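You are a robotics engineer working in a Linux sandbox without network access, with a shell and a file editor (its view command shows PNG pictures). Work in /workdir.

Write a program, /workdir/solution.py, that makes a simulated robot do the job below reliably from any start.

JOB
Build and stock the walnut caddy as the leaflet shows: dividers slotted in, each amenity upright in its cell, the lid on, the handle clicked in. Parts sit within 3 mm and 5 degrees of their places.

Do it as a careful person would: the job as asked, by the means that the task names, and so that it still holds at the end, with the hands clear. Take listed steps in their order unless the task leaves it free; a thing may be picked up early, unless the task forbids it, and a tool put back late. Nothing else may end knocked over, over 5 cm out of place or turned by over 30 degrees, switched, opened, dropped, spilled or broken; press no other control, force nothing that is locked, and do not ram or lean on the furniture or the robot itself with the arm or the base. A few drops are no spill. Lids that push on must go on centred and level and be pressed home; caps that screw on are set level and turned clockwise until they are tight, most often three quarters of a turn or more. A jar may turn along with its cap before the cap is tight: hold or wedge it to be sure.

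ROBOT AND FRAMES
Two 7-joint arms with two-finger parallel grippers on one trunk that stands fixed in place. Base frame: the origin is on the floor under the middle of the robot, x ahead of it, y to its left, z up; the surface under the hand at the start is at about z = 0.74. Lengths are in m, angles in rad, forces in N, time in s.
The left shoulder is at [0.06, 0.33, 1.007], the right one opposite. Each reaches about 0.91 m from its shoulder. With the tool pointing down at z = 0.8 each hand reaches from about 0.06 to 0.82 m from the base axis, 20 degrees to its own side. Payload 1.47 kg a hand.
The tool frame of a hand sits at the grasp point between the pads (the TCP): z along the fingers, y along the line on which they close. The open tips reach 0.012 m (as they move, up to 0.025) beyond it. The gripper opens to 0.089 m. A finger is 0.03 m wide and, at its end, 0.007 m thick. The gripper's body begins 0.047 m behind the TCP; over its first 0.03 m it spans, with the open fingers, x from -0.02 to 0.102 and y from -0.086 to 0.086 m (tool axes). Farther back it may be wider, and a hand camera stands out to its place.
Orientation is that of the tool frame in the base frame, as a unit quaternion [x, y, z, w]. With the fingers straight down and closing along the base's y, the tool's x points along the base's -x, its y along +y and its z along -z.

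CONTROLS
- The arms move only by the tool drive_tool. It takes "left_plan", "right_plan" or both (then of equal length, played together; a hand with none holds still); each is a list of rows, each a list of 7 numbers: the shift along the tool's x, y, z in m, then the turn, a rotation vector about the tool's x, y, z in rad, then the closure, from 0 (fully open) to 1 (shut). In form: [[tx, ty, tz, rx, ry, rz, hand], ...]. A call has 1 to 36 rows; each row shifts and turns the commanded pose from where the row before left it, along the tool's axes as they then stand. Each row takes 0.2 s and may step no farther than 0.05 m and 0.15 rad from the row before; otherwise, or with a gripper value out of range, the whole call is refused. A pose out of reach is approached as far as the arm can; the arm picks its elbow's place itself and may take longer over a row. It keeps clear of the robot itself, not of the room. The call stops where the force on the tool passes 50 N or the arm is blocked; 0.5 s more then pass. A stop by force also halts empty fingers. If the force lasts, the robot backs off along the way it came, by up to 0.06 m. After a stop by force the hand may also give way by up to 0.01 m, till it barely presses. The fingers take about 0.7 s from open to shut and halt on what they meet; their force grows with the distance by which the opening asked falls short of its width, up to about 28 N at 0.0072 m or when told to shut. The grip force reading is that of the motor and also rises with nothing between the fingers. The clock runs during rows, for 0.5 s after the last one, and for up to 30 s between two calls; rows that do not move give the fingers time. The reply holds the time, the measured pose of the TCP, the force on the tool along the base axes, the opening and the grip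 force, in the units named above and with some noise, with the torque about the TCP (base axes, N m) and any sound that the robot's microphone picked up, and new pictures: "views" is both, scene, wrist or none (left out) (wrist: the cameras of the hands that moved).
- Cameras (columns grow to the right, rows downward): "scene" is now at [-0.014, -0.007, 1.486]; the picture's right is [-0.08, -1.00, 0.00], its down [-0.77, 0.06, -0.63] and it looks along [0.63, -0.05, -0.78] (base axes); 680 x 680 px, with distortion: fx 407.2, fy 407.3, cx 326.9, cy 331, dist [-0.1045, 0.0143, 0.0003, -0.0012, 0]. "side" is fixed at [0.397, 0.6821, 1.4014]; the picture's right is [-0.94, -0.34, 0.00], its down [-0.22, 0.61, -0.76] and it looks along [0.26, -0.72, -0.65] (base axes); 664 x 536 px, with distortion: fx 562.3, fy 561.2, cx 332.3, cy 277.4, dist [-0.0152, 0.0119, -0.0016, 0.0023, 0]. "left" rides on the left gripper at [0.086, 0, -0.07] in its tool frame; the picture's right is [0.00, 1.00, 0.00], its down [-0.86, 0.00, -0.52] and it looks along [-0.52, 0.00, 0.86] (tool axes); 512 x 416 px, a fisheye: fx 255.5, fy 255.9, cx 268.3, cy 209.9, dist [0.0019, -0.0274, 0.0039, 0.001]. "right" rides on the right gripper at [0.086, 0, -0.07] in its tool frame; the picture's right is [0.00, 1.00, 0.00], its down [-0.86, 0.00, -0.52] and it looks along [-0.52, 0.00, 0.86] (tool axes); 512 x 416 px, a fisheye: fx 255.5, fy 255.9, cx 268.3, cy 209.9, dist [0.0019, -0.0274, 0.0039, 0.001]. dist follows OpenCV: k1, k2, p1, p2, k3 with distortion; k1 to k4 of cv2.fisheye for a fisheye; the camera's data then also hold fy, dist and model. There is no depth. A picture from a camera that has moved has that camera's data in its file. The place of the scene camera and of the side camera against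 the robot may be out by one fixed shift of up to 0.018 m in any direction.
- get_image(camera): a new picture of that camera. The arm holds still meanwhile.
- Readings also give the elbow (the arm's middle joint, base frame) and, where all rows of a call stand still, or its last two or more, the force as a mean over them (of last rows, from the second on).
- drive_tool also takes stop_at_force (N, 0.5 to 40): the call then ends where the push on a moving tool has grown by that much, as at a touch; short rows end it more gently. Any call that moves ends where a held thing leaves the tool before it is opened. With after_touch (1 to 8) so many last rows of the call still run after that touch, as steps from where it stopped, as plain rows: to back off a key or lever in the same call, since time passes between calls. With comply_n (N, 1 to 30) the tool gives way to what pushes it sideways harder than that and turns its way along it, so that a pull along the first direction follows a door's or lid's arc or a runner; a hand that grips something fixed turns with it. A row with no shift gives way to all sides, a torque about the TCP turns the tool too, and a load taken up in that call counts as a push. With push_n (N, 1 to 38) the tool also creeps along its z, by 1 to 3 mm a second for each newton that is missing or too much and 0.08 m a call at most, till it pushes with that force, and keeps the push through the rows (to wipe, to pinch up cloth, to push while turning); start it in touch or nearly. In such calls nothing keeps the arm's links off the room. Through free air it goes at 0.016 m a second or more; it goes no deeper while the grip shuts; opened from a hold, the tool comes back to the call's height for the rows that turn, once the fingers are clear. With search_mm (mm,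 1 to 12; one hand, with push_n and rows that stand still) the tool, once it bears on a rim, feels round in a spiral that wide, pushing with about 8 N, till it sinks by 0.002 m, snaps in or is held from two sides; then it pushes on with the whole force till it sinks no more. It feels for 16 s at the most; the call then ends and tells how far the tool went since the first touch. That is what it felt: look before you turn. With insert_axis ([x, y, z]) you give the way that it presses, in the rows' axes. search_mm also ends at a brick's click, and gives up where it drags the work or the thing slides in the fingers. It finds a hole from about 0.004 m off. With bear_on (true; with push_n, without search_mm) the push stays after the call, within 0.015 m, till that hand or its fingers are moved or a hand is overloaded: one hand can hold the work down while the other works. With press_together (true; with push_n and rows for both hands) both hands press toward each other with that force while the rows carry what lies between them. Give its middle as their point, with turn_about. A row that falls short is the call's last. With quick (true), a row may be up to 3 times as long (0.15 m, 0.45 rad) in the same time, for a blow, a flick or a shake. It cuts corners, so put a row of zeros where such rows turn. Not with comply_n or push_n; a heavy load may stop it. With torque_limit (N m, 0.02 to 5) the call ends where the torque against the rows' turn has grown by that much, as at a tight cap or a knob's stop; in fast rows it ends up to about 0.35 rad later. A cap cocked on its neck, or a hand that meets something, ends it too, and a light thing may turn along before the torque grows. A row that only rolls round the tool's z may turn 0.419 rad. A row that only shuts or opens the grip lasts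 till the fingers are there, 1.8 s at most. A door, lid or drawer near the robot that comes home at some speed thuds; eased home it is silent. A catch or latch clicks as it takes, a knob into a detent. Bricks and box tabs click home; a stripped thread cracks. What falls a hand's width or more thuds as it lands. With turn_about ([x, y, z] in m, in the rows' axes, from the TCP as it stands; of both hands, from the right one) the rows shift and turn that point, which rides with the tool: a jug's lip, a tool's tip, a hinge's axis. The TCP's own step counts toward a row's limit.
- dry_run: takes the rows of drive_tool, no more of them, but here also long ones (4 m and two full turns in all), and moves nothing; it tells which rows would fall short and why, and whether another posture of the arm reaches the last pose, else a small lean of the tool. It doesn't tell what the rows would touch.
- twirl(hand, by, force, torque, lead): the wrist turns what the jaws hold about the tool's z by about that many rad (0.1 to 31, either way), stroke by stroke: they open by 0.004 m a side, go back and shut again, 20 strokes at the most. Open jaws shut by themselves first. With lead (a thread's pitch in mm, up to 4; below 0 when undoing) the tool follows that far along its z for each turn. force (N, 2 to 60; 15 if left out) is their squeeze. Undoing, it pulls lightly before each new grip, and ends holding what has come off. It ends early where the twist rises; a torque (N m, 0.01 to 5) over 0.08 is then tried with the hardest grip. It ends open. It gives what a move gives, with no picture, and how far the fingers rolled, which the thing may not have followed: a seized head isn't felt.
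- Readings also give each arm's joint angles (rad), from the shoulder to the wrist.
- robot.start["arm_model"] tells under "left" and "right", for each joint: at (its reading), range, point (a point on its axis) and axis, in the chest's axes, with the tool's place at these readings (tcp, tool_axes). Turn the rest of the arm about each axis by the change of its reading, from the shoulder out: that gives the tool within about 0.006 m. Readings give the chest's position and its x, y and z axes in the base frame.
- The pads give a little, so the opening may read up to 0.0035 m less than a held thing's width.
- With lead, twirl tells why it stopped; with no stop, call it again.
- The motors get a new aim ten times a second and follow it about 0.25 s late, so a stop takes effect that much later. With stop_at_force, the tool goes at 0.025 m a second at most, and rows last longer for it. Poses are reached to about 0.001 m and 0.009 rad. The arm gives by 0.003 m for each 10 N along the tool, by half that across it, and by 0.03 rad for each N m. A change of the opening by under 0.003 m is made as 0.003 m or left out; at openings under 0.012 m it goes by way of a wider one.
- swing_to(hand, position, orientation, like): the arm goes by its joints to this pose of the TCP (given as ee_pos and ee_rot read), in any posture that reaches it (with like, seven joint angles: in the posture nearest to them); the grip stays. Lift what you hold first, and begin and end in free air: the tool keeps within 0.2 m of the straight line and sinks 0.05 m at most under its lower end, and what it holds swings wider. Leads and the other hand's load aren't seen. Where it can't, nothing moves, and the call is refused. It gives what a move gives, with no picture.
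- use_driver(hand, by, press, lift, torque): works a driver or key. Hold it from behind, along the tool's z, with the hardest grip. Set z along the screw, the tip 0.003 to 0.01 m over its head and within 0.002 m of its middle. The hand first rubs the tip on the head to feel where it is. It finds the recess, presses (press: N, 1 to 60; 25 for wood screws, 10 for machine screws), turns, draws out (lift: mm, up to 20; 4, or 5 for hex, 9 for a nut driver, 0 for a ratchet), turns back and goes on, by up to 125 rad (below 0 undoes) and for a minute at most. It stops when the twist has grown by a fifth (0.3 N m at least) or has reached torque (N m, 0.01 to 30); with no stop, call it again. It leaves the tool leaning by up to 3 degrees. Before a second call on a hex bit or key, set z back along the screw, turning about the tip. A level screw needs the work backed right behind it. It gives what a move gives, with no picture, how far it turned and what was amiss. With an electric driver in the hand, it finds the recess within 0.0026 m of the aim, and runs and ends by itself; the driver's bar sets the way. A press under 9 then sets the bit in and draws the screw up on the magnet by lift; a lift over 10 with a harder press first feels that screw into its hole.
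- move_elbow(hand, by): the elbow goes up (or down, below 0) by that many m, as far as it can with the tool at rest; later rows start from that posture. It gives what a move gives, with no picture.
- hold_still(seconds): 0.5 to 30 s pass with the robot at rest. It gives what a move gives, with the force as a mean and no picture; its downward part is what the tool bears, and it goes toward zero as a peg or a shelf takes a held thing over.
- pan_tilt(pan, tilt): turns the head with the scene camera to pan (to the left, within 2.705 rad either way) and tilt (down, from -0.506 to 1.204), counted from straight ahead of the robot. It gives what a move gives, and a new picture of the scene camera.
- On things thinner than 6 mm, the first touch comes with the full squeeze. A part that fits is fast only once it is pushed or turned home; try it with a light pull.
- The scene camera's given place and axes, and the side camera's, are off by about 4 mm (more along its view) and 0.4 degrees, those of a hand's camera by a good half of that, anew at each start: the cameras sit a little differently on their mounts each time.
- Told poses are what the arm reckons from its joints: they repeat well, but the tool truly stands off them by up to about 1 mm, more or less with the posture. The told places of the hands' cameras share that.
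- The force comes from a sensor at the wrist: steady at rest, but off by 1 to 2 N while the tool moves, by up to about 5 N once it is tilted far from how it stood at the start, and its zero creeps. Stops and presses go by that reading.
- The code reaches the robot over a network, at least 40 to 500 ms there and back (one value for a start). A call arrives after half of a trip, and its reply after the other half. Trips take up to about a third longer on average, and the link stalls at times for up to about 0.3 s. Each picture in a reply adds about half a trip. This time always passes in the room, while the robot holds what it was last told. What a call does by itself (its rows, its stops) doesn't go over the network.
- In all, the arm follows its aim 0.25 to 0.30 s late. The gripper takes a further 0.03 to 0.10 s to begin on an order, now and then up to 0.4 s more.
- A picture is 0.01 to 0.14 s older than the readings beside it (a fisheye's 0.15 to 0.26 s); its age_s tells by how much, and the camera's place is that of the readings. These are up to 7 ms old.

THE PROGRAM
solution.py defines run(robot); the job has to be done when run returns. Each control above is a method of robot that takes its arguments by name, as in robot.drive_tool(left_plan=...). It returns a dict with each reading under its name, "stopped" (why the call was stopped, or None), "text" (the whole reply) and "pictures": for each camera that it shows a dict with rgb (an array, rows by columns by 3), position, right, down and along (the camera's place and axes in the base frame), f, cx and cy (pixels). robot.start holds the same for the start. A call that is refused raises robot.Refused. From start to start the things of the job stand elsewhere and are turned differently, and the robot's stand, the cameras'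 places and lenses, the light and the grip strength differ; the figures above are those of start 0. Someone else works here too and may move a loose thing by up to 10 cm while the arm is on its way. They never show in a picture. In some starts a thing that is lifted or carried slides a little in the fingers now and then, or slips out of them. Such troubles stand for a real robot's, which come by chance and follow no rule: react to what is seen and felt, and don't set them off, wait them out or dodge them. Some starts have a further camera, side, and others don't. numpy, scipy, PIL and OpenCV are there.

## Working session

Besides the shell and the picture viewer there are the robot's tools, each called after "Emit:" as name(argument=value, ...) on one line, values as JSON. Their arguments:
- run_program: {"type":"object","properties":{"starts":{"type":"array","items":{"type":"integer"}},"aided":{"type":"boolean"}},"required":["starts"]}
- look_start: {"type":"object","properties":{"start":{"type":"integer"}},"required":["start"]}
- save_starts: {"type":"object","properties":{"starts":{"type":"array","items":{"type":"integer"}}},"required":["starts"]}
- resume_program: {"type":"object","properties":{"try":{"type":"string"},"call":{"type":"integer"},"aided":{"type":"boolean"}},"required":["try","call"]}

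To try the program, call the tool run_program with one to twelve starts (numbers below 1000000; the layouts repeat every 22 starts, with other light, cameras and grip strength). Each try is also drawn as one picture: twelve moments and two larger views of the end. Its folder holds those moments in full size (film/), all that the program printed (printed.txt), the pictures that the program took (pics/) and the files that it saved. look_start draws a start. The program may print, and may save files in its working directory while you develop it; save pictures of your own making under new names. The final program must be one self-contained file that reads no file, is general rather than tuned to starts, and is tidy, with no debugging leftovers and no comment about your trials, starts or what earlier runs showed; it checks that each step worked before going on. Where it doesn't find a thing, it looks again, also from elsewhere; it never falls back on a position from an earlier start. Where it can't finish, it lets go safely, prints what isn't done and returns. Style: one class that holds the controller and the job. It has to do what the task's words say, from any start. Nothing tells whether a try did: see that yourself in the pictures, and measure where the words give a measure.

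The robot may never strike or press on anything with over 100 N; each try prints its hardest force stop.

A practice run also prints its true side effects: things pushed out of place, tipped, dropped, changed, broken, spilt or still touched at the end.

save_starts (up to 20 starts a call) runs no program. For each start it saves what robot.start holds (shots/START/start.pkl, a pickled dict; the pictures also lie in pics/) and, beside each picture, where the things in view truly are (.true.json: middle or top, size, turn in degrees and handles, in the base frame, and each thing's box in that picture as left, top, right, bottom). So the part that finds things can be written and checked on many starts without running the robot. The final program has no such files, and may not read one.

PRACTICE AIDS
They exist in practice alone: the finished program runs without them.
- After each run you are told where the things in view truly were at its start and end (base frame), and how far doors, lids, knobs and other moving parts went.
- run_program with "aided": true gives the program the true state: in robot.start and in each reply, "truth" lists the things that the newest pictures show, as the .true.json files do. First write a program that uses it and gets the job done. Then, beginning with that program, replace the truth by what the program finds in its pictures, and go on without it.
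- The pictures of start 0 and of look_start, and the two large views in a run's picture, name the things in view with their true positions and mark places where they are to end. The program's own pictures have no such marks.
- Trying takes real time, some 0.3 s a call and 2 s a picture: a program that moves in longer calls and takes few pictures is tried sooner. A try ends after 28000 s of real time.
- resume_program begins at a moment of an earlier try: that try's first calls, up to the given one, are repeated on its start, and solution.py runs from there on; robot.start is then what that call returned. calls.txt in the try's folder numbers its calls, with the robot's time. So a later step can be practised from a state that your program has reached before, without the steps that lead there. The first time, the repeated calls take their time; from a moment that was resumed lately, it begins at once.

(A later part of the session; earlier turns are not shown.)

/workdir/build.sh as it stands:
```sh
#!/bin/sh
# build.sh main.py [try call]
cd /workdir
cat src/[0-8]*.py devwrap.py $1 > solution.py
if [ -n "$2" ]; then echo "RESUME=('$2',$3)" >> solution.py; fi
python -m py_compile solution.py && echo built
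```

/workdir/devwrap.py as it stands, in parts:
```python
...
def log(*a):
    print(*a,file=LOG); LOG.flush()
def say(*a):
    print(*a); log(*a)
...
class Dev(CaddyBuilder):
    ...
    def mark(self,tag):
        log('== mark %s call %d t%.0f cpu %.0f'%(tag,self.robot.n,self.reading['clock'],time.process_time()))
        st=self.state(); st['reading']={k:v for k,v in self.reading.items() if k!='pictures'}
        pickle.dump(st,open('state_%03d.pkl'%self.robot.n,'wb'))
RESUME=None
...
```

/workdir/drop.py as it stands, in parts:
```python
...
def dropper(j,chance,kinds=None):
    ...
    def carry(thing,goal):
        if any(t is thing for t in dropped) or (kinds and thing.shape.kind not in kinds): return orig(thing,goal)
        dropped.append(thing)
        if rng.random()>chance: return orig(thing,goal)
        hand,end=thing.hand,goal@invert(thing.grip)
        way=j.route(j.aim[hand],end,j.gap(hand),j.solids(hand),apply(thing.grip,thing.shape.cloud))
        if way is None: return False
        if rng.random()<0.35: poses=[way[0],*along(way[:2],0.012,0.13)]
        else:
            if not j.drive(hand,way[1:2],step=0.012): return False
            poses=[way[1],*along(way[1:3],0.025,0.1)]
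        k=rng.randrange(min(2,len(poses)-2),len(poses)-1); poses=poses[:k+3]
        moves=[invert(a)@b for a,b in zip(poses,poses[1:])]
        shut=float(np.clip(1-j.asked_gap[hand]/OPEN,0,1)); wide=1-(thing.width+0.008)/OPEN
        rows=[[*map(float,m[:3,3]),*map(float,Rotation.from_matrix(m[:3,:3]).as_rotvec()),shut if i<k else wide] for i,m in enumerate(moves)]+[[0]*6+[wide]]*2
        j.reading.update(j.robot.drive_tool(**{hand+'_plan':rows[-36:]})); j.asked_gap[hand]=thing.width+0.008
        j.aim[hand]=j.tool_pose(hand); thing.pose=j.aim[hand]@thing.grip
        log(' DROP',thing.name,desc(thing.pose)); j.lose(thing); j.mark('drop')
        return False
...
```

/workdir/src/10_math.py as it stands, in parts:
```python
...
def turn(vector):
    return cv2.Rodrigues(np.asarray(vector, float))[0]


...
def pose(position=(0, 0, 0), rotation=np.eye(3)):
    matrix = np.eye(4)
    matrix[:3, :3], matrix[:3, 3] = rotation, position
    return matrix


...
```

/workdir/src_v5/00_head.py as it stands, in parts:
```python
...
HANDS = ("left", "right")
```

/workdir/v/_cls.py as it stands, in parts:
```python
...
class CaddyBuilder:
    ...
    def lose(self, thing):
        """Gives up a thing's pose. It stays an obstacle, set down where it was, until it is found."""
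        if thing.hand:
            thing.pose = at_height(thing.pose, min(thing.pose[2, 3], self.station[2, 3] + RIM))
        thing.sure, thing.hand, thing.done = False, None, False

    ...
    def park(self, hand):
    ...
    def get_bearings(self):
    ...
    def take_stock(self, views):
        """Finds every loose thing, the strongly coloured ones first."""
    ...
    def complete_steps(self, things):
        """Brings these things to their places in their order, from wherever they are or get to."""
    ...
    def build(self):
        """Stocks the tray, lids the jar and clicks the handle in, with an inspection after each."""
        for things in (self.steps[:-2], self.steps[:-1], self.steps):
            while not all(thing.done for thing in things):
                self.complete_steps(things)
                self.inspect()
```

```bash
cd /workdir; ls runs | tail -20; grep -n "DROP\|== mark\|NO PLAN\|find" runs/021_start48/log.txt | tail -22; sed -n '105,112p' runs/021_start48/calls.txt; cat ed.py lgf.sh
```

```text
018_start31
019_start23
019_start30
019_start35
019_start36
019_start39
020_start45
020_start56
020_start57
020_start58
020_start61
020_start63
021_start44
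021_start46
021_start47
021_start48
021_start49
021_start50
021_start51
021_start52
62:   find cream jar 3 [0.5121 -0.0947 0.7522] tilt 0.1 az 136 yaw 0.0 1.17
75: DROP long divider [0.6796 0.1350 0.8020] tilt 0.3 az -135 yaw 90.2
80:   find long divider 3 [0.6799 0.1346 0.7522] tilt 0.1 az 179 yaw 90.0 1.2
111:== mark long divider call 99 t221 cpu 81
126: DROP long divider [0.6060 0.1515 0.8064] tilt 0.1 az 135 yaw 90.0
131:   find long divider 3 [0.6617 0.1524 0.7621] tilt 0.1 az 117 yaw 89.8 0.7
132:   find long divider 3 [0.6501 0.1445 0.7542] tilt 57.2 az -0 yaw 89.9 1.08
180: NO PLAN long divider
186:   find long divider 3 [0.6501 0.1447 0.7537] tilt 57.3 az 0 yaw 89.9 1.2
195: NO PLAN long divider
201:   find long divider 3 [0.6501 0.1444 0.7537] tilt 57.2 az -0 yaw 89.9 1.22
208: NO PLAN long divider
214:   find long divider 3 [0.6500 0.1445 0.7539] tilt 57.3 az -0 yaw 89.9 1.2
221: NO PLAN long divider
227:   find long divider 3 [0.6501 0.1447 0.7535] tilt 57.3 az -0 yaw 89.9 1.2
234: NO PLAN long divider
240:   find long divider 3 [0.6500 0.1447 0.7540] tilt 57.3 az -0 yaw 89.9 1.24
247: NO PLAN long divider
253:   find long divider 3 [0.6502 0.1446 0.7537] tilt 57.3 az -0 yaw 89.9 1.2
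260: NO PLAN long divider
266:   find long divider 3 [0.6500 0.1446 0.7537] tilt 57.1 az -0 yaw 89.9 1.19
273: NO PLAN long divider
105 231.5 s drive_tool
106 233.2 s drive_tool
107 235.3 s drive_tool
108 237.5 s drive_tool
109 239.5 s drive_tool
110 243.4 s drive_tool
111 243.6 s get_image
112 246.6 s drive_tool
import re
def sub(f,a,b):
    f='/workdir/'+(f if '.' in f else 'src/'+f+'.py'); s=open(f).read(); assert s.count(a)==1,(f,a,s.count(a)); open(f,'w').write(s.replace(a,b))
def fn(f,name,new):
    """replace the function or method called name by new text (may be empty)"""
    f='/workdir/src/'+f+'.py'; s=open(f).read()
    m=re.search(r'^( *)(@\w+.*\n *)?def '+name+r'\(.*\n(?:(?:\1 +.*)?\n)*',s,re.M); assert m,(f,name)
    old=m.group(0); tail=old[len(old.rstrip('\n')):]
    open(f,'w').write(s[:m.start()]+(new.strip('\n')+tail if new.strip() else '')+s[m.end():])
#!/bin/sh
# full log, compacted: lgf.sh run from-regex to-regex
sed -n "/$2/,/${3:-== end}/p" runs/$1/log.txt | sed -E 's/stopped in row [0-9]+ \((left|right) hand\): the force on the tool changed[^|]*got/STOP/g; s/ \[[-0-9., ]{35,}\]$//; s/ az -?[0-9]+//; s/, /,/g; s/ drive//; s/gap //; s/ +$//' | cut -c1-${W:-150} | head -${N:-60}
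```

```bash
cd /workdir; cat > m9.py <<'E'
def main(j):
    d=j.dividers[1]
    d.pose=pose((0.606,0.151,0.79),turn(Z*np.pi/2)); d.tries=2; d.hand=None; j.lose(d)
    j.complete_steps(j.dividers[:2])
    for h in HANDS: j.park(h)
    print('done',[t.tries for t in j.dividers])
E
./build.sh m9.py 021_start48 110; sed -n 120,128p runs/021_start48/log.txt | cut -c1-200
```

```text
built
  #104 t229 drive l [0.718, 0.1361, 0.8262] e[-0.1 0.2 -0.4|4 -2 -3] F [0.2, 0.1, 0.3] T [-0.02, 0.02, 0.0] gap 0.026 0.1   
  #105 t232 drive l [0.7178, 0.1358, 0.7965] e[-0.4 -0.1 -0.1|4 -2 -3] F [0.1, 0.5, 0.4] T [-0.06, 0.01, 0.0] gap 0.026 0.1   
  #106 t233 drive l [0.7178, 0.1358, 0.7966] e[-0.4 -0.1 -0.0|4 -2 -3] F [0.1, 0.5, 0.4] T [-0.07, 0.01, 0.01] gap 0.004 25.8   
   grip 0.004 25.8 [0.1 0.5 0.4] [-0.4307 -0.0923 -0.0232]
  #107 t235 drive l [0.7177, 0.1361, 0.8444] e[-0.5 0.2 -0.2|4 -2 -3] F [0.1, 0.3, 0.0] T [-0.05, 0.03, 0.01] gap 0.004 25.7   
  #108 t238 drive l [0.6059, 0.1515, 0.8439] e[-112.3 15.6 -0.7|-3 2 0] F [0.3, 0.1, 0.1] T [-0.01, 0.04, 0.01] gap 0.012 0.0   
 DROP long divider [0.6060 0.1515 0.8064] tilt 0.1 az 135 yaw 90.0
  #109 t240 drive l [0.6059, 0.152, 0.9043] e[0.1 0.5 0.4|0 0 0] F [0.2, 0.4, 0.3] T [-0.07, 0.03, 0.0] gap 0.012 0.0   
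  #110 t243 drive l [0.5885, 0.1419, 0.8872] e[0.7 -0.1 -0.2|-0 -4 -3] F [0.2, 0.4, 0.0] T [-0.05, 0.03, -0.02] gap 0.0888 0.1   
```

Emit:
resume_program(try="021_start48", call=110, aided=true)

```text
start 48: the program ran to its end; ended at 381 s after 58 calls; force stops 0; side effects: none; picture: runs/022_start48/film.png
truly, at the start (base frame, m): long divider middle [0.68, 0.135, 0.767], turned -90.0 degrees; long divider middle [0.718, 0.135, 0.767], turned -90.0 degrees; short divider middle [0.605, 0.445, 0.767], turned 0.0 degrees; short divider middle [0.605, 0.4, 0.767], turned 0.0 degrees; short divider middle [0.605, 0.355, 0.767], turned 0.0 degrees; mouth rinse middle [0.731, -0.199, 0.798], turned -1.0 degrees; hair balm middle [0.659, -0.034, 0.798], turned -11.0 degrees; bath foam middle [0.628, -0.172, 0.798], turned -51.0 degrees; hand cream middle [0.725, -0.118, 0.798], turned 100.0 degrees; sewing kit carton middle [0.569, -0.172, 0.785], turned -97.0 degrees; shoe sponge carton middle [0.65, -0.1, 0.785], turned -92.0 degrees; cotton buds carton middle [0.569, -0.1, 0.785], turned -87.0 degrees; shaving foam carton middle [0.691, 0.293, 0.785], turned 175.0 degrees; face scrub pot middle [0.511, -0.014, 0.775], turned -9.0 degrees; body butter pot middle [0.404, -0.173, 0.763], turned -62.0 degrees; foot soak pot middle [0.569, -0.028, 0.775], turned -90.0 degrees
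truly, at the end (base frame, m): long divider middle [0.532, 0.155, 0.777], turned -90.0 degrees; long divider middle [0.584, 0.155, 0.777], turned -90.0 degrees; short divider middle [0.605, 0.445, 0.767], turned 0.0 degrees; short divider middle [0.605, 0.4, 0.767], turned 0.0 degrees; short divider middle [0.605, 0.355, 0.767], turned 0.0 degrees; mouth rinse middle [0.731, -0.199, 0.798], turned -1.0 degrees; hair balm middle [0.659, -0.034, 0.798], turned -11.0 degrees; bath foam middle [0.628, -0.172, 0.798], turned -51.0 degrees; hand cream middle [0.725, -0.118, 0.798], turned 100.0 degrees; sewing kit carton middle [0.569, -0.172, 0.785], turned -97.0 degrees; shoe sponge carton middle [0.65, -0.1, 0.785], turned -92.0 degrees; cotton buds carton middle [0.569, -0.1, 0.785], turned -87.0 degrees; shaving foam carton middle [0.691, 0.293, 0.785], turned 175.0 degrees; face scrub pot middle [0.511, -0.014, 0.775], turned -9.0 degrees; body butter pot middle [0.404, -0.173, 0.763], turned -62.0 degrees; foot soak pot middle [0.569, -0.028, 0.775], turned -90.0 degrees
done [2, 4, 0, 0, 0]
```

```bash
cd /workdir; grep -E "plan|find|marks|grip|mark|slot|misfit" runs/022_start48/log.txt | cut -c1-130
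```

```text
   find long divider 3 [0.6618 0.1546 0.7618] tilt 0.1 az 99 yaw 89.9 0.71
   find long divider 3 [0.6502 0.1446 0.7540] tilt 57.0 az 0 yaw 90.0 1.08
   marks 2.8810143 None
   misfit long divider 79.8 57.0
 plan long divider aside l (sl0 w1.9 r2.4)>(sl0 w2.3 r9.7) c2.0 g7
   grip 0.0044 26.1 [-9.8  2.6 16.6] [-1.0009 -0.8902  8.5793]
   find long divider 3 [0.3570 0.0495 0.7400] tilt 0.1 az 148 yaw 89.9 1.27
   marks 4.397559 1.240766
   misfit long divider 250.7 0.1
 plan long divider home l (sl0 w2.3 r12.7)>(sl0 w1.9 r12.7) c0.2 g22
   grip 0.004 25.9 [0.  0.5 0. ] [-0.1336 -0.1296  0.1518]
   slot 0 1 [ 0.5 -0.  -0.2]
   misfit long divider 0.3 0.3
== mark long divider call 166 t376 cpu 16
```

```bash
cd /workdir; cat drop.py > m10.py; cat >> m10.py <<'E'

def main(j):
    if not RESUME:
        j.take_stock(j.get_bearings()); j.mark('stock')
    dropper(j,0.33,('bottle','carton','pot','jar','lid','handle'))
    skipped=[]; insp=j.inspect
    def inspect():
        insp()
        for t in skipped: t.done=True
    j.inspect=inspect
    for _ in range(4):
        try: j.build(); break
        except RuntimeError as e:
            say('FAILED',e); t=next(t for t in j.steps if not t.done); skipped.append(t); t.done=True; j.mark('skip')
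    for h in HANDS: j.park(h)
    print('done',[t.tries for t in j.steps])
E
sed -i 's/if rng.random()>chance: return orig(thing,goal)/if rng.random()>(0.7 if thing.shape.kind in ("lid","handle") else chance): return orig(thing,goal)/' m10.py; ./build.sh m10.py
```

```text
built
```

Emit:
run_program(starts=[78,66,67,68,69,80], aided=true)

```text
start 78: the program ran to its end; ended at 1675 s after 737 calls; force stops 0; side effects: none; picture: runs/023_start78/film.png
truly, at the start (base frame, m): long divider middle [0.68, 0.035, 0.767], turned -90.0 degrees; long divider middle [0.718, 0.035, 0.767], turned -90.0 degrees; short divider middle [0.605, 0.345, 0.767], turned 0.0 degrees; short divider middle [0.605, 0.3, 0.767], turned 0.0 degrees; short divider middle [0.605, 0.255, 0.767], turned 0.0 degrees; mouth rinse middle [0.702, -0.295, 0.798], turned 171.0 degrees; hair balm middle [0.705, -0.127, 0.798], turned -6.0 degrees; bath foam middle [0.646, -0.379, 0.756], turned -174.0 degrees; hand cream middle [0.843, -0.203, 0.756], turned 89.0 degrees; sewing kit carton middle [0.569, -0.272, 0.785], turned -97.0 degrees; shoe sponge carton middle [0.65, -0.2, 0.785], turned -92.0 degrees; cotton buds carton middle [0.569, -0.2, 0.785], turned -87.0 degrees; shaving foam carton middle [0.634, -0.111, 0.785], turned -106.0 degrees; face scrub pot middle [0.403, -0.282, 0.759], turned 97.0 degrees; body butter pot middle [0.384, -0.182, 0.763], turned -35.0 degrees; foot soak pot middle [0.56, -0.111, 0.775], turned 66.0 degrees
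truly, at the end (base frame, m): long divider middle [0.532, 0.055, 0.777], turned -90.0 degrees; long divider middle [0.584, 0.055, 0.777], turned -90.0 degrees; short divider middle [0.558, 0.107, 0.777], turned 0.0 degrees; short divider middle [0.558, 0.055, 0.777], turned 0.0 degrees; short divider middle [0.558, 0.004, 0.777], turned 0.0 degrees; mouth rinse middle [0.608, 0.132, 0.808], turned -160.0 degrees; hair balm middle [0.61, 0.081, 0.808], turned 9.0 degrees; bath foam middle [0.61, 0.029, 0.808], turned -143.0 degrees; hand cream middle [0.607, -0.026, 0.808], turned 170.0 degrees; sewing kit carton middle [0.558, 0.134, 0.795], turned 1.0 degrees; shoe sponge carton middle [0.558, 0.082, 0.795], turned -90.0 degrees; cotton buds carton middle [0.558, 0.029, 0.795], turned -90.0 degrees; shaving foam carton middle [0.558, -0.023, 0.795], turned -90.0 degrees; face scrub pot middle [0.403, -0.282, 0.759], turned 97.0 degrees; body butter pot middle [0.505, 0.081, 0.785], turned -5.0 degrees; foot soak pot middle [0.507, 0.03, 0.785], turned 81.0 degrees
FAILED the face scrub won't go to its place
FAILED the handle won't go to its place
done [1, 1, 1, 2, 1, 1, 1, 1, 2, 2, 2, 1, 2, 3, 12, 1, 1, 3, 12]

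start 66: the program ran to its end; ended at 1105 s after 531 calls; force stops 0; side effects: none; picture: runs/023_start66/film.png
truly, at the start (base frame, m): long divider middle [0.68, 0.035, 0.767], turned -90.0 degrees; long divider middle [0.718, 0.035, 0.767], turned -90.0 degrees; short divider middle [0.605, 0.345, 0.767], turned 0.0 degrees; short divider middle [0.605, 0.3, 0.767], turned 0.0 degrees; short divider middle [0.605, 0.255, 0.767], turned 0.0 degrees; mouth rinse middle [0.731, -0.272, 0.798], turned -110.0 degrees; hair balm middle [0.731, -0.128, 0.798], turned -95.0 degrees; bath foam middle [0.655, -0.293, 0.798], turned 106.0 degrees; hand cream middle [0.731, -0.2, 0.798], turned -65.0 degrees; sewing kit carton middle [0.569, -0.272, 0.785], turned -97.0 degrees; shoe sponge carton middle [0.65, -0.2, 0.785], turned -92.0 degrees; cotton buds carton middle [0.569, -0.2, 0.785], turned -87.0 degrees; shaving foam carton middle [0.65, -0.128, 0.785], turned -82.0 degrees; face scrub pot middle [0.509, -0.252, 0.775], turned -52.0 degrees; body butter pot middle [0.428, -0.223, 0.763], turned -104.0 degrees; foot soak pot middle [0.569, -0.128, 0.775], turned -90.0 degrees
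truly, at the end (base frame, m): long divider middle [0.532, 0.056, 0.777], turned -90.0 degrees; long divider middle [0.584, 0.056, 0.777], turned -90.0 degrees; short divider middle [0.558, 0.108, 0.777], turned 0.0 degrees; short divider middle [0.559, 0.055, 0.777], turned 0.0 degrees; short divider middle [0.558, 0.003, 0.777], turned 0.0 degrees; mouth rinse middle [0.61, 0.134, 0.808], turned -80.0 degrees; hair balm middle [0.611, 0.081, 0.808], turned -76.0 degrees; bath foam middle [0.61, 0.03, 0.808], turned 136.0 degrees; hand cream middle [0.61, -0.024, 0.808], turned -46.0 degrees; sewing kit carton middle [0.558, 0.132, 0.795], turned 0.0 degrees; shoe sponge carton middle [0.558, 0.081, 0.795], turned -90.0 degrees; cotton buds carton middle [0.558, 0.03, 0.795], turned -90.0 degrees; shaving foam carton middle [0.558, -0.023, 0.795], turned -90.0 degrees; face scrub pot middle [0.508, 0.133, 0.785], turned -22.0 degrees; body butter pot middle [0.506, 0.081, 0.785], turned -78.0 degrees; foot soak pot middle [0.506, 0.029, 0.785], turned -80.0 degrees
done [1, 1, 1, 1, 1, 1, 3, 1, 2, 1, 1, 2, 1, 1, 1, 1, 2, 2, 1]

start 67: the program ran to its end; ended at 3093 s after 1659 calls; force stops 3, the hardest at 69 N; side effects: none; picture: runs/023_start67/film.png
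truly, at the start (base frame, m): long divider middle [0.68, -0.065, 0.767], turned -90.0 degrees; long divider middle [0.718, -0.065, 0.767], turned -90.0 degrees; short divider middle [0.605, 0.245, 0.767], turned 0.0 degrees; short divider middle [0.605, 0.2, 0.767], turned 0.0 degrees; short divider middle [0.605, 0.155, 0.767], turned 0.0 degrees; mouth rinse middle [0.838, -0.398, 0.757], turned -91.0 degrees; hair balm middle [0.712, -0.206, 0.798], turned 144.0 degrees; bath foam middle [0.687, -0.48, 0.756], turned -4.0 degrees; hand cream middle [0.834, -0.314, 0.756], turned -87.0 degrees; sewing kit carton middle [0.569, -0.372, 0.785], turned -97.0 degrees; shoe sponge carton middle [0.65, -0.3, 0.785], turned -92.0 degrees; cotton buds carton middle [0.569, -0.3, 0.785], turned -87.0 degrees; shaving foam carton middle [0.609, -0.229, 0.785], turned -57.0 degrees; face scrub pot middle [0.46, -0.349, 0.775], turned 78.0 degrees; body butter pot middle [0.402, -0.412, 0.763], turned -134.0 degrees; foot soak pot middle [0.631, -0.393, 0.775], turned 68.0 degrees
truly, at the end (base frame, m): long divider middle [0.532, -0.045, 0.777], turned -90.0 degrees; long divider middle [0.584, -0.044, 0.777], turned -90.0 degrees; short divider middle [0.558, 0.008, 0.777], turned 0.0 degrees; short divider middle [0.558, -0.044, 0.777], turned 0.0 degrees; short divider middle [0.559, -0.097, 0.777], turned 0.0 degrees; mouth rinse middle [0.61, 0.033, 0.808], turned 17.0 degrees; hair balm middle [0.611, -0.018, 0.808], turned 159.0 degrees; bath foam middle [0.611, -0.07, 0.808], turned 158.0 degrees; hand cream middle [0.611, -0.123, 0.808], turned -128.0 degrees; sewing kit carton middle [0.56, -0.078, 0.803], turned 0.0 degrees; shoe sponge carton middle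 [0.558, -0.019, 0.795], turned -90.0 degrees; cotton buds carton middle [0.319, 0.001, 0.773], turned 60.0 degrees; shaving foam carton middle [0.553, -0.127, 0.819], turned -90.0 degrees; face scrub pot middle [0.506, 0.033, 0.785], turned 112.0 degrees; body butter pot middle [0.507, -0.019, 0.785], turned -89.0 degrees; foot soak pot middle [0.506, -0.071, 0.785], turned 97.0 degrees
FAILED the sewing kit won't go to its place
FAILED the cotton buds won't go to its place
FAILED the shaving foam won't go to its place
done [1, 1, 1, 1, 1, 2, 1, 2, 2, 12, 2, 12, 12, 2, 3, 1, 1, 4, 1]

start 68: the program ran to its end; ended at 1669 s after 762 calls; force stops 0; side effects: none; picture: runs/023_start68/film.png
truly, at the start (base frame, m): long divider middle [0.68, 0.085, 0.767], turned -90.0 degrees; long divider middle [0.718, 0.085, 0.767], turned -90.0 degrees; short divider middle [0.605, 0.395, 0.767], turned 0.0 degrees; short divider middle [0.605, 0.35, 0.767], turned 0.0 degrees; short divider middle [0.605, 0.305, 0.767], turned 0.0 degrees; mouth rinse middle [0.843, -0.311, 0.756], turned 93.0 degrees; hair balm middle [0.731, -0.078, 0.798], turned -95.0 degrees; bath foam middle [0.677, -0.207, 0.798], turned -84.0 degrees; hand cream middle [0.761, -0.178, 0.798], turned -25.0 degrees; sewing kit carton middle [0.592, -0.215, 0.785], turned -101.0 degrees; shoe sponge carton middle [0.65, -0.15, 0.785], turned -92.0 degrees; cotton buds carton middle [0.569, -0.15, 0.785], turned -87.0 degrees; shaving foam carton middle [0.671, -0.084, 0.785], turned 128.0 degrees; face scrub pot middle [0.535, -0.242, 0.775], turned 167.0 degrees; body butter pot middle [0.431, -0.233, 0.763], turned -107.0 degrees; foot soak pot middle [0.569, -0.078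, 0.775], turned -90.0 degrees
truly, at the end (base frame, m): long divider middle [0.532, 0.105, 0.777], turned -90.0 degrees; long divider middle [0.584, 0.105, 0.777], turned -90.0 degrees; short divider middle [0.558, 0.157, 0.777], turned 0.0 degrees; short divider middle [0.558, 0.105, 0.777], turned 0.0 degrees; short divider middle [0.558, 0.052, 0.777], turned 0.0 degrees; mouth rinse middle [0.61, 0.182, 0.808], turned 172.0 degrees; hair balm middle [0.61, 0.131, 0.808], turned -87.0 degrees; bath foam middle [0.61, 0.079, 0.808], turned 57.0 degrees; hand cream middle [0.611, 0.026, 0.808], turned -10.0 degrees; sewing kit carton middle [0.559, 0.184, 0.795], turned 0.0 degrees; shoe sponge carton middle [0.559, 0.131, 0.795], turned -90.0 degrees; cotton buds carton middle [0.557, 0.079, 0.795], turned -90.0 degrees; shaving foam carton middle [0.558, 0.027, 0.795], turned -90.0 degrees; face scrub pot middle [0.507, 0.183, 0.785], turned -106.0 degrees; body butter pot middle [0.507, 0.131, 0.785], turned -14.0 degrees; foot soak pot middle [0.505, 0.079, 0.785], turned -75.0 degrees
done [1, 1, 1, 1, 1, 3, 2, 7, 2, 1, 1, 2, 2, 1, 2, 3, 1, 1, 2]

start 69: the program ran to its end; ended at 3087 s after 1392 calls; force stops 0; side effects: none; picture: runs/023_start69/film.png
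truly, at the start (base frame, m): long divider middle [0.68, 0.035, 0.767], turned -90.0 degrees; long divider middle [0.718, 0.035, 0.767], turned -90.0 degrees; short divider middle [0.605, 0.345, 0.767], turned 0.0 degrees; short divider middle [0.605, 0.3, 0.767], turned 0.0 degrees; short divider middle [0.605, 0.255, 0.767], turned 0.0 degrees; mouth rinse middle [0.731, -0.272, 0.798], turned -110.0 degrees; hair balm middle [0.749, -0.129, 0.798], turned -131.0 degrees; bath foam middle [0.648, -0.29, 0.798], turned 3.0 degrees; hand cream middle [0.731, -0.2, 0.798], turned -65.0 degrees; sewing kit carton middle [0.569, -0.272, 0.785], turned -97.0 degrees; shoe sponge carton middle [0.65, -0.2, 0.785], turned -92.0 degrees; cotton buds carton middle [0.573, -0.207, 0.785], turned 47.0 degrees; shaving foam carton middle [0.65, -0.128, 0.785], turned -82.0 degrees; face scrub pot middle [0.401, -0.152, 0.763], turned 158.0 degrees; body butter pot middle [0.394, -0.283, 0.759], turned -91.0 degrees; foot soak pot middle [0.569, -0.128, 0.775], turned -90.0 degrees
truly, at the end (base frame, m): long divider middle [0.532, 0.055, 0.777], turned -90.0 degrees; long divider middle [0.584, 0.055, 0.777], turned 90.0 degrees; short divider middle [0.557, 0.107, 0.777], turned 0.0 degrees; short divider middle [0.558, 0.055, 0.777], turned 0.0 degrees; short divider middle [0.558, 0.003, 0.777], turned 0.0 degrees; mouth rinse middle [0.331, 0.255, 0.756], turned -128.0 degrees; hair balm middle [0.609, 0.081, 0.808], turned -123.0 degrees; bath foam middle [0.61, 0.028, 0.808], turned 34.0 degrees; hand cream middle [0.61, -0.023, 0.808], turned -4.0 degrees; sewing kit carton middle [0.558, 0.134, 0.795], turned -90.0 degrees; shoe sponge carton middle [0.557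, 0.082, 0.795], turned -90.0 degrees; cotton buds carton middle [0.557, 0.029, 0.795], turned 90.0 degrees; shaving foam carton middle [0.558, -0.022, 0.795], turned -90.0 degrees; face scrub pot middle [0.506, 0.133, 0.785], turned -173.0 degrees; body butter pot middle [0.394, -0.283, 0.759], turned -91.0 degrees; foot soak pot middle [0.506, 0.029, 0.785], turned -75.0 degrees
FAILED the mouth rinse won't go to its place
FAILED the cotton buds won't go to its place
FAILED the body butter won't go to its place
FAILED the handle won't go to its place
done [1, 4, 1, 2, 1, 12, 1, 1, 1, 2, 6, 12, 1, 1, 1, 12, 1, 1, 12]

start 80: the program ran to its end; ended at 2565 s after 992 calls; force stops 0; side effects: none; picture: runs/023_start80/film.png
truly, at the start (base frame, m): long divider middle [0.73, 0.135, 0.767], turned -90.0 degrees; long divider middle [0.768, 0.135, 0.767], turned -90.0 degrees; short divider middle [0.655, 0.445, 0.767], turned 0.0 degrees; short divider middle [0.655, 0.4, 0.767], turned 0.0 degrees; short divider middle [0.655, 0.355, 0.767], turned 0.0 degrees; mouth rinse middle [0.744, -0.277, 0.756], turned -3.0 degrees; hair balm middle [0.781, -0.028, 0.798], turned -95.0 degrees; bath foam middle [0.686, -0.263, 0.756], turned -177.0 degrees; hand cream middle [0.872, -0.125, 0.757], turned 92.0 degrees; sewing kit carton middle [0.619, -0.172, 0.785], turned -97.0 degrees; shoe sponge carton middle [0.687, -0.117, 0.785], turned -159.0 degrees; cotton buds carton middle [0.619, -0.1, 0.785], turned -87.0 degrees; shaving foam carton middle [0.698, -0.017, 0.785], turned -71.0 degrees; face scrub pot middle [0.443, -0.114, 0.763], turned 12.0 degrees; body butter pot middle [0.518, -0.192, 0.775], turned 10.0 degrees; foot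 soak pot middle [0.619, -0.028, 0.775], turned -90.0 degrees
truly, at the end (base frame, m): long divider middle [0.582, 0.155, 0.777], turned -90.0 degrees; long divider middle [0.634, 0.155, 0.777], turned -90.0 degrees; short divider middle [0.608, 0.207, 0.777], turned 0.0 degrees; short divider middle [0.608, 0.155, 0.777], turned 0.0 degrees; short divider middle [0.607, 0.103, 0.777], turned 0.0 degrees; mouth rinse middle [0.659, 0.232, 0.808], turned 113.0 degrees; hair balm middle [0.661, 0.181, 0.808], turned -79.0 degrees; bath foam middle [0.66, 0.129, 0.808], turned -162.0 degrees; hand cream middle [0.659, 0.077, 0.808], turned -53.0 degrees; sewing kit carton middle [0.608, 0.233, 0.795], turned -90.0 degrees; shoe sponge carton middle [0.608, 0.181, 0.795], turned -180.0 degrees; cotton buds carton middle [0.607, 0.128, 0.795], turned -90.0 degrees; shaving foam carton middle [0.608, 0.076, 0.795], turned 0.0 degrees; face scrub pot middle [0.555, 0.233, 0.785], turned 42.0 degrees; body butter pot middle [0.555, 0.181, 0.785], turned 118.0 degrees; foot soak pot middle [0.556, 0.129, 0.785], turned -71.0 degrees
FAILED the handle won't go to its place
done [1, 1, 1, 1, 1, 3, 1, 3, 3, 1, 2, 8, 1, 1, 1, 5, 8, 1, 12]
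```

```bash
cd /workdir; for r in 023_start78 023_start69; do echo == $r; grep -E "face scrub|body butter" runs/$r/log.txt | grep -v track | cut -c1-120 | head -14; done
```

```text
== 023_start78
   find face scrub 22 [0.4256 -0.2812 0.7585] tilt 87.8 az -174 yaw -174.0 1.29
   find body butter 22 [0.3838 -0.1828 0.7400] tilt 0.1 az 45 yaw -0.0 1.33
   find face scrub 3 [0.4252 -0.2810 0.7577] tilt 87.5 az -175 yaw -174.5 1.3
   misfit face scrub 429.4 87.5
 plan face scrub aside l (sl58 w4.6 r7.5)>(sl30 w4.7 r28.2) c2.5 g22
   misfit face scrub 429.4 87.5
 plan face scrub aside l (sl58 w4.6 r7.5)>(sl30 w4.7 r28.2) c2.5 g22
   misfit face scrub 429.4 87.5
 plan face scrub aside l (sl58 w4.6 r7.5)>(sl30 w4.7 r28.2) c2.5 g22
   misfit face scrub 429.4 87.5
 plan face scrub aside l (sl58 w4.6 r7.5)>(sl30 w4.7 r28.2) c2.5 g22
   misfit face scrub 429.4 87.5
 plan face scrub aside l (sl58 w4.6 r7.5)>(sl30 w4.7 r28.2) c2.5 g22
   misfit face scrub 429.4 87.5
== 023_start69
   find face scrub 22 [0.4006 -0.1531 0.7394] tilt 0.0 az 42 yaw -0.0 1.28
   find body butter 22 [0.4177 -0.2837 0.7584] tilt 87.9 az -180 yaw -178.2 1.28
   find body butter 3 [0.4177 -0.2838 0.7574] tilt 87.6 az -179 yaw -178.5 1.3
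   misfit face scrub 304.8 0.0
 plan face scrub home l (sl0 w0.7 r30.0)>(sl0 w0.7 r5.7) c0.0 g22
   misfit face scrub 0.9 0.4
== mark face scrub call 1172 t2485 cpu 177
   misfit body butter 382.1 87.6
 plan body butter aside l (sl58 w4.6 r6.9)>(sl30 w4.5 r28.2) c2.5 g22
   misfit body butter 382.1 87.6
 plan body butter aside l (sl58 w4.6 r6.9)>(sl30 w4.5 r28.2) c2.5 g22
   misfit body butter 382.1 87.6
 plan body butter aside l (sl58 w4.6 r6.9)>(sl30 w4.5 r28.2) c2.5 g22
   misfit body butter 382.1 87.6
```

```bash
cd /workdir; for r in 78 69 80 68; do echo == $r; grep -E "handle" runs/023_start$r/log.txt | grep -v track | cut -c1-110 | sed 's/^ *//' | head -12; done
```

```text
== 78
find handle 22 [0.7553 0.2349 0.7517] tilt 0.1 az -83 yaw 90.1 1.03
find handle 22 [0.7553 0.2349 0.7517] tilt 0.1 az -83 yaw 90.1 1.03
misfit handle 267.4 0.2
plan handle home l (sl12 w1.7 r30.0)>(sl12 w2.1 r30.0) c0.8 g22
DROP handle [0.5771 0.0705 0.8722] tilt 0.1 az 51 yaw 90.1
find handle 3 [0.4864 0.2681 0.7726] tilt 8.7 az -111 yaw 69.6 0.27
find handle 3 [0.6015 0.0576 0.7548] tilt 87.2 az 0 yaw -89.6 0.92
misfit handle 139.8 87.2
NO PLAN handle
find handle 2 [0.6021 0.0577 0.7552] tilt 87.9 az 1 yaw -88.8 1.08
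misfit handle 140.8 87.9
NO PLAN handle
== 69
find handle 22 [0.7553 0.2339 0.7518] tilt 0.1 az -58 yaw 90.1 1.02
find handle 22 [0.7553 0.2339 0.7518] tilt 0.1 az -58 yaw 90.1 1.02
misfit handle 266.8 0.2
plan handle home l (sl12 w1.7 r30.0)>(sl12 w2.1 r30.0) c0.8 g22
DROP handle [0.6123 0.1040 0.8723] tilt 0.1 az -45 yaw 90.1
find handle 3 [0.5205 0.2822 0.7736] tilt 9.8 az -95 yaw 76.6 0.25
find handle 3 [0.6440 0.1157 0.7566] tilt 89.7 az 3 yaw -87.2 0.99
misfit handle 189.1 89.7
NO PLAN handle
find handle 2 [0.6434 0.1169 0.7572] tilt 89.5 az 4 yaw -85.9 0.96
find handle 2 [0.6449 0.1183 0.7548] tilt 89.8 az 3 yaw -86.5 0.98
misfit handle 191.2 89.8
== 80
find handle 22 [0.8052 0.3350 0.7514] tilt 0.2 az -103 yaw 90.2 1.04
find handle 22 [0.8052 0.3350 0.7514] tilt 0.2 az -103 yaw 90.2 1.04
misfit handle 267.1 0.3
plan handle home l (sl22 w1.6 r30.0)>(sl22 w1.9 r30.0) c1.5 g22
DROP handle [0.6444 0.1876 0.8721] tilt 0.2 az -96 yaw 90.0
find handle 3 [0.6890 0.5885 0.7816] tilt 9.7 az -112 yaw 72.1 0.16
find handle 3 [0.9123 0.2512 0.7632] tilt 74.5 az -170 yaw -80.0 0.55
find handle 11 [0.6760 0.7889 0.7604] tilt 9.3 az -103 yaw 86.6 0.27
find handle 11 [0.6536 0.2178 0.7773] tilt 82.9 az 3 yaw -87.8 0.99
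find handle 2 [0.6536 0.2194 0.7781] tilt 83.1 az 3 yaw -88.2 1.05
find handle 2 [0.6544 0.2203 0.7749] tilt 82.1 az 2 yaw -89.0 1.05
misfit handle 146.3 82.4
== 68
find handle 22 [0.7553 0.2843 0.7518] tilt 0.1 az -65 yaw 90.1 1.04
find handle 22 [0.7553 0.2843 0.7518] tilt 0.1 az -65 yaw 90.1 1.04
misfit handle 266.1 0.2
plan handle home l (sl12 w1.6 r30.0)>(sl12 w2.0 r30.0) c0.8 g22
DROP handle [0.7556 0.2838 0.8613] tilt 0.2 az -73 yaw 90.1
find handle 3 [0.7558 0.2845 0.7514] tilt 0.0 az 54 yaw 89.9 1.17
misfit handle 266.7 0.1
plan handle home l (sl12 w1.6 r30.0)>(sl12 w2.0 r30.0) c0.8 g22
misfit handle 0.0 0.0
== mark handle call 752 t1646 cpu 195
```

```bash
cd /workdir; grep -n "plan face scrub" runs/023_start78/log.txt | head -2; W=220 N=14 ./lgf.sh 023_start78 "misfit face scrub"; ls runs/023_start78/*.pkl | xargs -n1 basename | tr '\n' ' '
```

```text
634: plan face scrub aside l (sl58 w4.6 r7.5)>(sl30 w4.7 r28.2) c2.5 g22
639: plan face scrub aside l (sl58 w4.6 r7.5)>(sl30 w4.7 r28.2) c2.5 g22
   misfit face scrub 429.4 87.5
 plan face scrub aside l (sl58 w4.6 r7.5)>(sl30 w4.7 r28.2) c2.5 g22
  #476 t988 l [0.4828,-0.0046,1.0302] e[-0.7 0.3 0.2|0 0 0] F [0.2,0.1,-0.3] T [-0.02,0.01,0.01] 0.0428 0.0
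  #477 t994 swing l [0.303,-0.1528,1.0299]  F [0.6,0.6,-0.6] T [-0.05,-0.04,-0.06] 0.0428 0.0
  #478 t996 l [0.3479,-0.2428,0.897] e[-22.2 43.4 64.9|1 -3 -0] F [-0.1,0.9,-0.9] T [-0.08,-0.12,-0.11] 0.06 0.0  left hand out of reach,approached as far as the arm can: row 6 (row 6: the arm would meet the other arm; s
   misfit face scrub 429.4 87.5
 plan face scrub aside l (sl58 w4.6 r7.5)>(sl30 w4.7 r28.2) c2.5 g22
  #479 t1000 l [0.3032,-0.1517,1.029] e[0.7 0.8 -1.0|-3 -0 1] F [0.6,0.6,-0.4] T [-0.06,-0.01,-0.07] 0.06 0.1
  #480 t1001 swing l [0.3032,-0.1526,1.0302]  F [0.7,0.6,-0.5] T [-0.05,-0.03,-0.06] 0.06 0.0
  #481 t1003 l [0.3481,-0.2426,0.8967] e[-22.0 43.6 64.6|-2 -3 0] F [0.6,0.5,0.0] T [-0.04,0.03,-0.04] 0.06 0.0  left hand out of reach,approached as far as the arm can: row 6 (row 6: the arm would meet the other arm; sh
   misfit face scrub 429.4 87.5
 plan face scrub aside l (sl58 w4.6 r7.5)>(sl30 w4.7 r28.2) c2.5 g22
  #482 t1008 l [0.303,-0.1516,1.0301] e[0.3 0.8 0.1|0 0 0] F [0.7,0.5,-0.5] T [-0.04,-0.02,-0.04] 0.06 0.1
  #483 t1008 swing l [0.3029,-0.1517,1.0301]  F [0.5,0.5,-0.6] T [-0.04,-0.05,-0.05] 0.06 0.2
metas.pkl state_055.pkl state_116.pkl state_140.pkl state_166.pkl state_204.pkl state_227.pkl state_243.pkl state_266.pkl state_280.pkl state_311.pkl state_349.pkl state_355.pkl state_376.pkl state_389.pkl state_395.pkl state_416.pkl state_425.pkl state_475.pkl state_511.pkl state_527.pkl state_543.pkl state_562.pkl state_619.pkl state_638.pkl state_735.pkl 
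```

View /workdir/runs/023_start78/film.png

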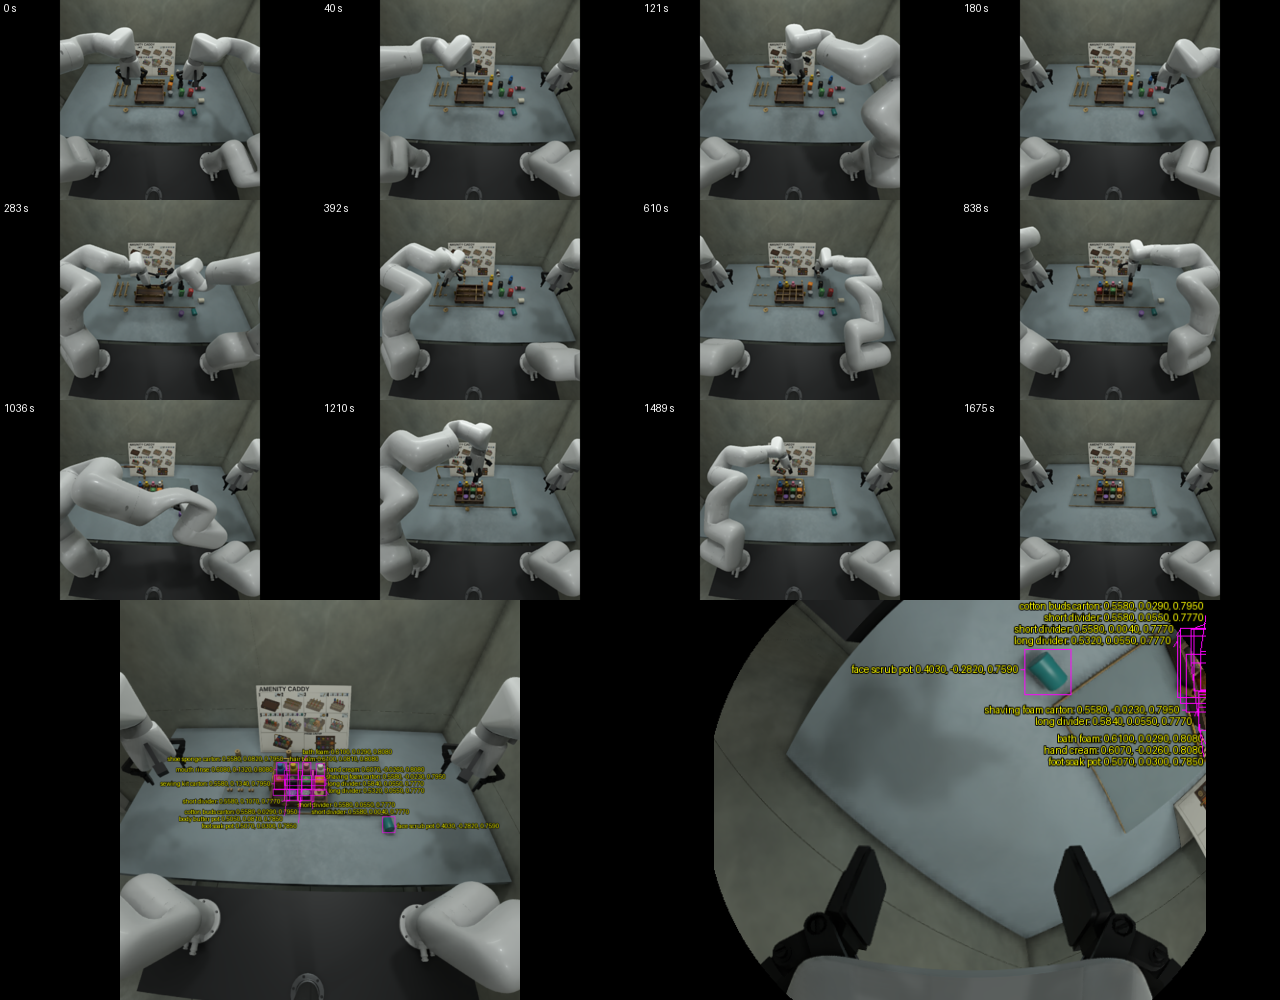

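```bash
cd /workdir; cat > th.sh <<'E'
#!/bin/sh
# th.sh run from-regex [to-regex]: plans, finds and troubles
sed -n "/$2/,/${3:-== end}/p" runs/$1/log.txt | grep -E '^ plan|^ relay|DROP|NO PLAN|missing|REFUSED|out of reach|left the tool|passed|   find|blocked|^== mark [^d]|GAVE|FAILED|marks|grip|   in |thud'${X:+"|$X"} | sed -E 's/ az -?[0-9]+//; s/e\[[^]]*\]//; s/F \[.*gap/gap/; s/long divider/LD/; s/short divider/SD/; s/0\.([0-9]{3})[0-9]/.\1/g; s/([0-9]\.[0-9]{2})[0-9]+/\1/g; s/^ +//; s/ +/ /g; s/ (drive|hand out of reach, approached as far as the arm can)//' | cut -c1-${W:-130} | uniq | head -${N:-60}
E
chmod +x th.sh; N=70 ./th.sh 023_start67 "mark hand cream"
```

```text
== mark hand cream call 295 t607 cpu 70
plan sewing kit home r (sl0 w1.6 r18.9)>(sl0 w0.6 r25.0) c0.2 g22
marks 9.38 None
grip .035 7.5 [ 0.2 -0.3 0.6] [.295 .123 .481]
DROP sewing kit [.558 -.013 .846] tilt 0.3 yaw -10.9
find sewing kit 3 [.555 -.052 .785] tilt 56.3 yaw -0.1 1.08
marks 9.16 None
NO PLAN sewing kit
find sewing kit 3 [.555 -.051 .785] tilt 56.6 yaw 0.3 1.15
marks 9.38 None
NO PLAN sewing kit
find sewing kit 3 [.555 -.051 .784] tilt 56.7 yaw 0.2 1.19
marks 9.32 None
NO PLAN sewing kit
find sewing kit 3 [.556 -.051 .784] tilt 56.8 yaw 0.2 1.18
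marks 8.90 None
NO PLAN sewing kit
find sewing kit 3 [.556 -.051 .785] tilt 56.6 yaw 0.3 1.15
marks 9.20 None
NO PLAN sewing kit
find sewing kit 3 [.555 -.051 .784] tilt 56.7 yaw 0.2 1.18
marks 9.31 None
NO PLAN sewing kit
find sewing kit 3 [.556 -.051 .784] tilt 56.7 yaw 0.2 1.16
marks 9.07 None
NO PLAN sewing kit
find sewing kit 3 [.556 -.051 .785] tilt 56.6 yaw 0.2 1.13
marks 8.95 None
NO PLAN sewing kit
find sewing kit 3 [.555 -.051 .784] tilt 56.7 yaw 0.2 1.2
marks 9.35 None
NO PLAN sewing kit
find sewing kit 3 [.556 -.051 .784] tilt 56.8 yaw 0.2 1.18
marks 9.14 None
NO PLAN sewing kit
find sewing kit 3 [.556 -.051 .785] tilt 56.6 yaw 0.2 1.16
marks 9.41 None
NO PLAN sewing kit
FAILED the sewing kit won't go to its place
== mark skip call 413 t901 cpu 97
plan shoe sponge home r (sl0 w3.2 r30.0)>(sl0 w3.7 r11.9) c0.3 g22
marks 19.46 None
grip .035 7.8 [ 0.1 -0.1 0.5] [-.531 -.008 .199]
in [0. 0. 0.] [-0.4 0.2 -0.4]
marks 14.07 None
== mark shoe sponge call 426 t931 cpu 98
plan cotton buds home r (sl0 w1.6 r29.6)>(sl0 w2.1 r1.5) c0.2 g22
marks 8.26 None
grip .035 8.2 [0.2 0. 0.8] [-0.21 .386 -.502]
in [0. 0. 0.] [ 1.8 5.2 34.8]
in [0. 0. 0.] [ 2.4 3.6 36.2]
in [0. 0. 0.] [ 2.6 4.8 47.3]
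in [0. 0. 0.] [ 1.3 -0.6 -4.7]
find cotton buds 3 [.571 -.298 .769] tilt 89.9 yaw 48.1 1.32
marks 6.54 .9909314
plan cotton buds aside r (sl20 w1.5 r5.2)>(sl20 w1.6 r5.2) c1.4 g7
marks None None
grip .035 7.6 [-0.2 -0.5 0.7] [ .201 .831 -.231]
in [0. 0. 0.] [1.1 1.1 0.4]
marks None None
plan cotton buds aside r (sl35 w2.2 r5.0)>(sl55 w2.0 r26.7) c3.0 g22
marks 7.97 None
grip .035 8.0 [0.2 0. 0.9] [ .191 -.042 -.207]
in [0. 0. 0.] [ 1. -0.2 -0.7]
marks 8.21 None
plan cotton buds home l (sl0 w2.5 r30.0)>(sl0 w2.2 r1.5) c0.2 g22
marks 9.28 None
grip .035 8.2 [ 0.7 0.5 -0.7] [-.197 .491 .643]
in [0. 0. 0.] [ 0.8 0.3 29.8]
in [0. 0. 0.] [ 2.7 0.8 38.9]
```

```bash
cd /workdir; grep -l "left the tool" runs/*/log.txt | wc -l; ls runs | wc -l; for f in $(grep -l "left the tool" runs/*/log.txt); do python - "$f" <<'E'
import sys,re
L=open(sys.argv[1]).read().split('\n')
for i,l in enumerate(L):
    if 'left the tool' in l and 'DROP' not in L[i+1]:
        p=next((x for x in L[i::-1] if x.startswith(' plan')),''); g=next((k for k in range(i,0,-1) if L[k].startswith('   grip')),None)
        pos=lambda s:[float(x) for x in re.search(r'\[([^\]]*)\]',s).group(1).split(',')]
        try:
            a,b=pos(L[g-1]),pos(l); t=lambda s:int(re.search(r' t(\d+)',s).group(1))
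            print(sys.argv[1][5:-8],p[6:24],[round((y-x)*1000) for x,y in zip(a,b)],t(l)-t(L[g-1]),'s',re.search(r'row \d+',l).group(0))
        except Exception as e: print(sys.argv[1],p[:30],l[:90])
E
done
```

```text
10
49
019_start30 long divider True  [0, 0, 54] 2 s row 6
019_start35 short divider True [-33, -174, 60] 5 s row 8
019_start35 face scrub False l [0, 1, 55] 2 s row 6
020_start45 hand cream home r  [0, 0, 47] 1 s row 6
020_start56 short divider home [1, 0, 48] 2 s row 5
020_start56 lid home l (sl0 w0 [-1, 0, 80] 109 s row 11
020_start57 sewing kit home r  [-1, -1, 120] 4 s row 13
020_start63 shaving foam home  [0, 0, 58] 1 s row 6
023_start66 hair balm home r ( [-1, 0, 47] 2 s row 5
023_start66 hand cream home r  [-57, 84, 84] 4 s row 5
023_start67 cotton buds home r [0, 0, 108] 3 s row 12
023_start67 shaving foam home  [0, 0, 51] 1 s row 5
023_start67 shaving foam home  [0, 1, 97] 2 s row 10
023_start67 shaving foam aside [-303, 429, 108] 8 s row 23
023_start69 long divider home  [-112, 17, 60] 4 s row 6
023_start69 long divider home  [-82, -6, 59] 77 s row 5
023_start69 long divider home  [0, 0, 33] 1 s row 5
023_start69 short divider home [0, 0, 50] 1 s row 6
023_start78 short divider home [-1, 0, 46] 1 s row 5
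```

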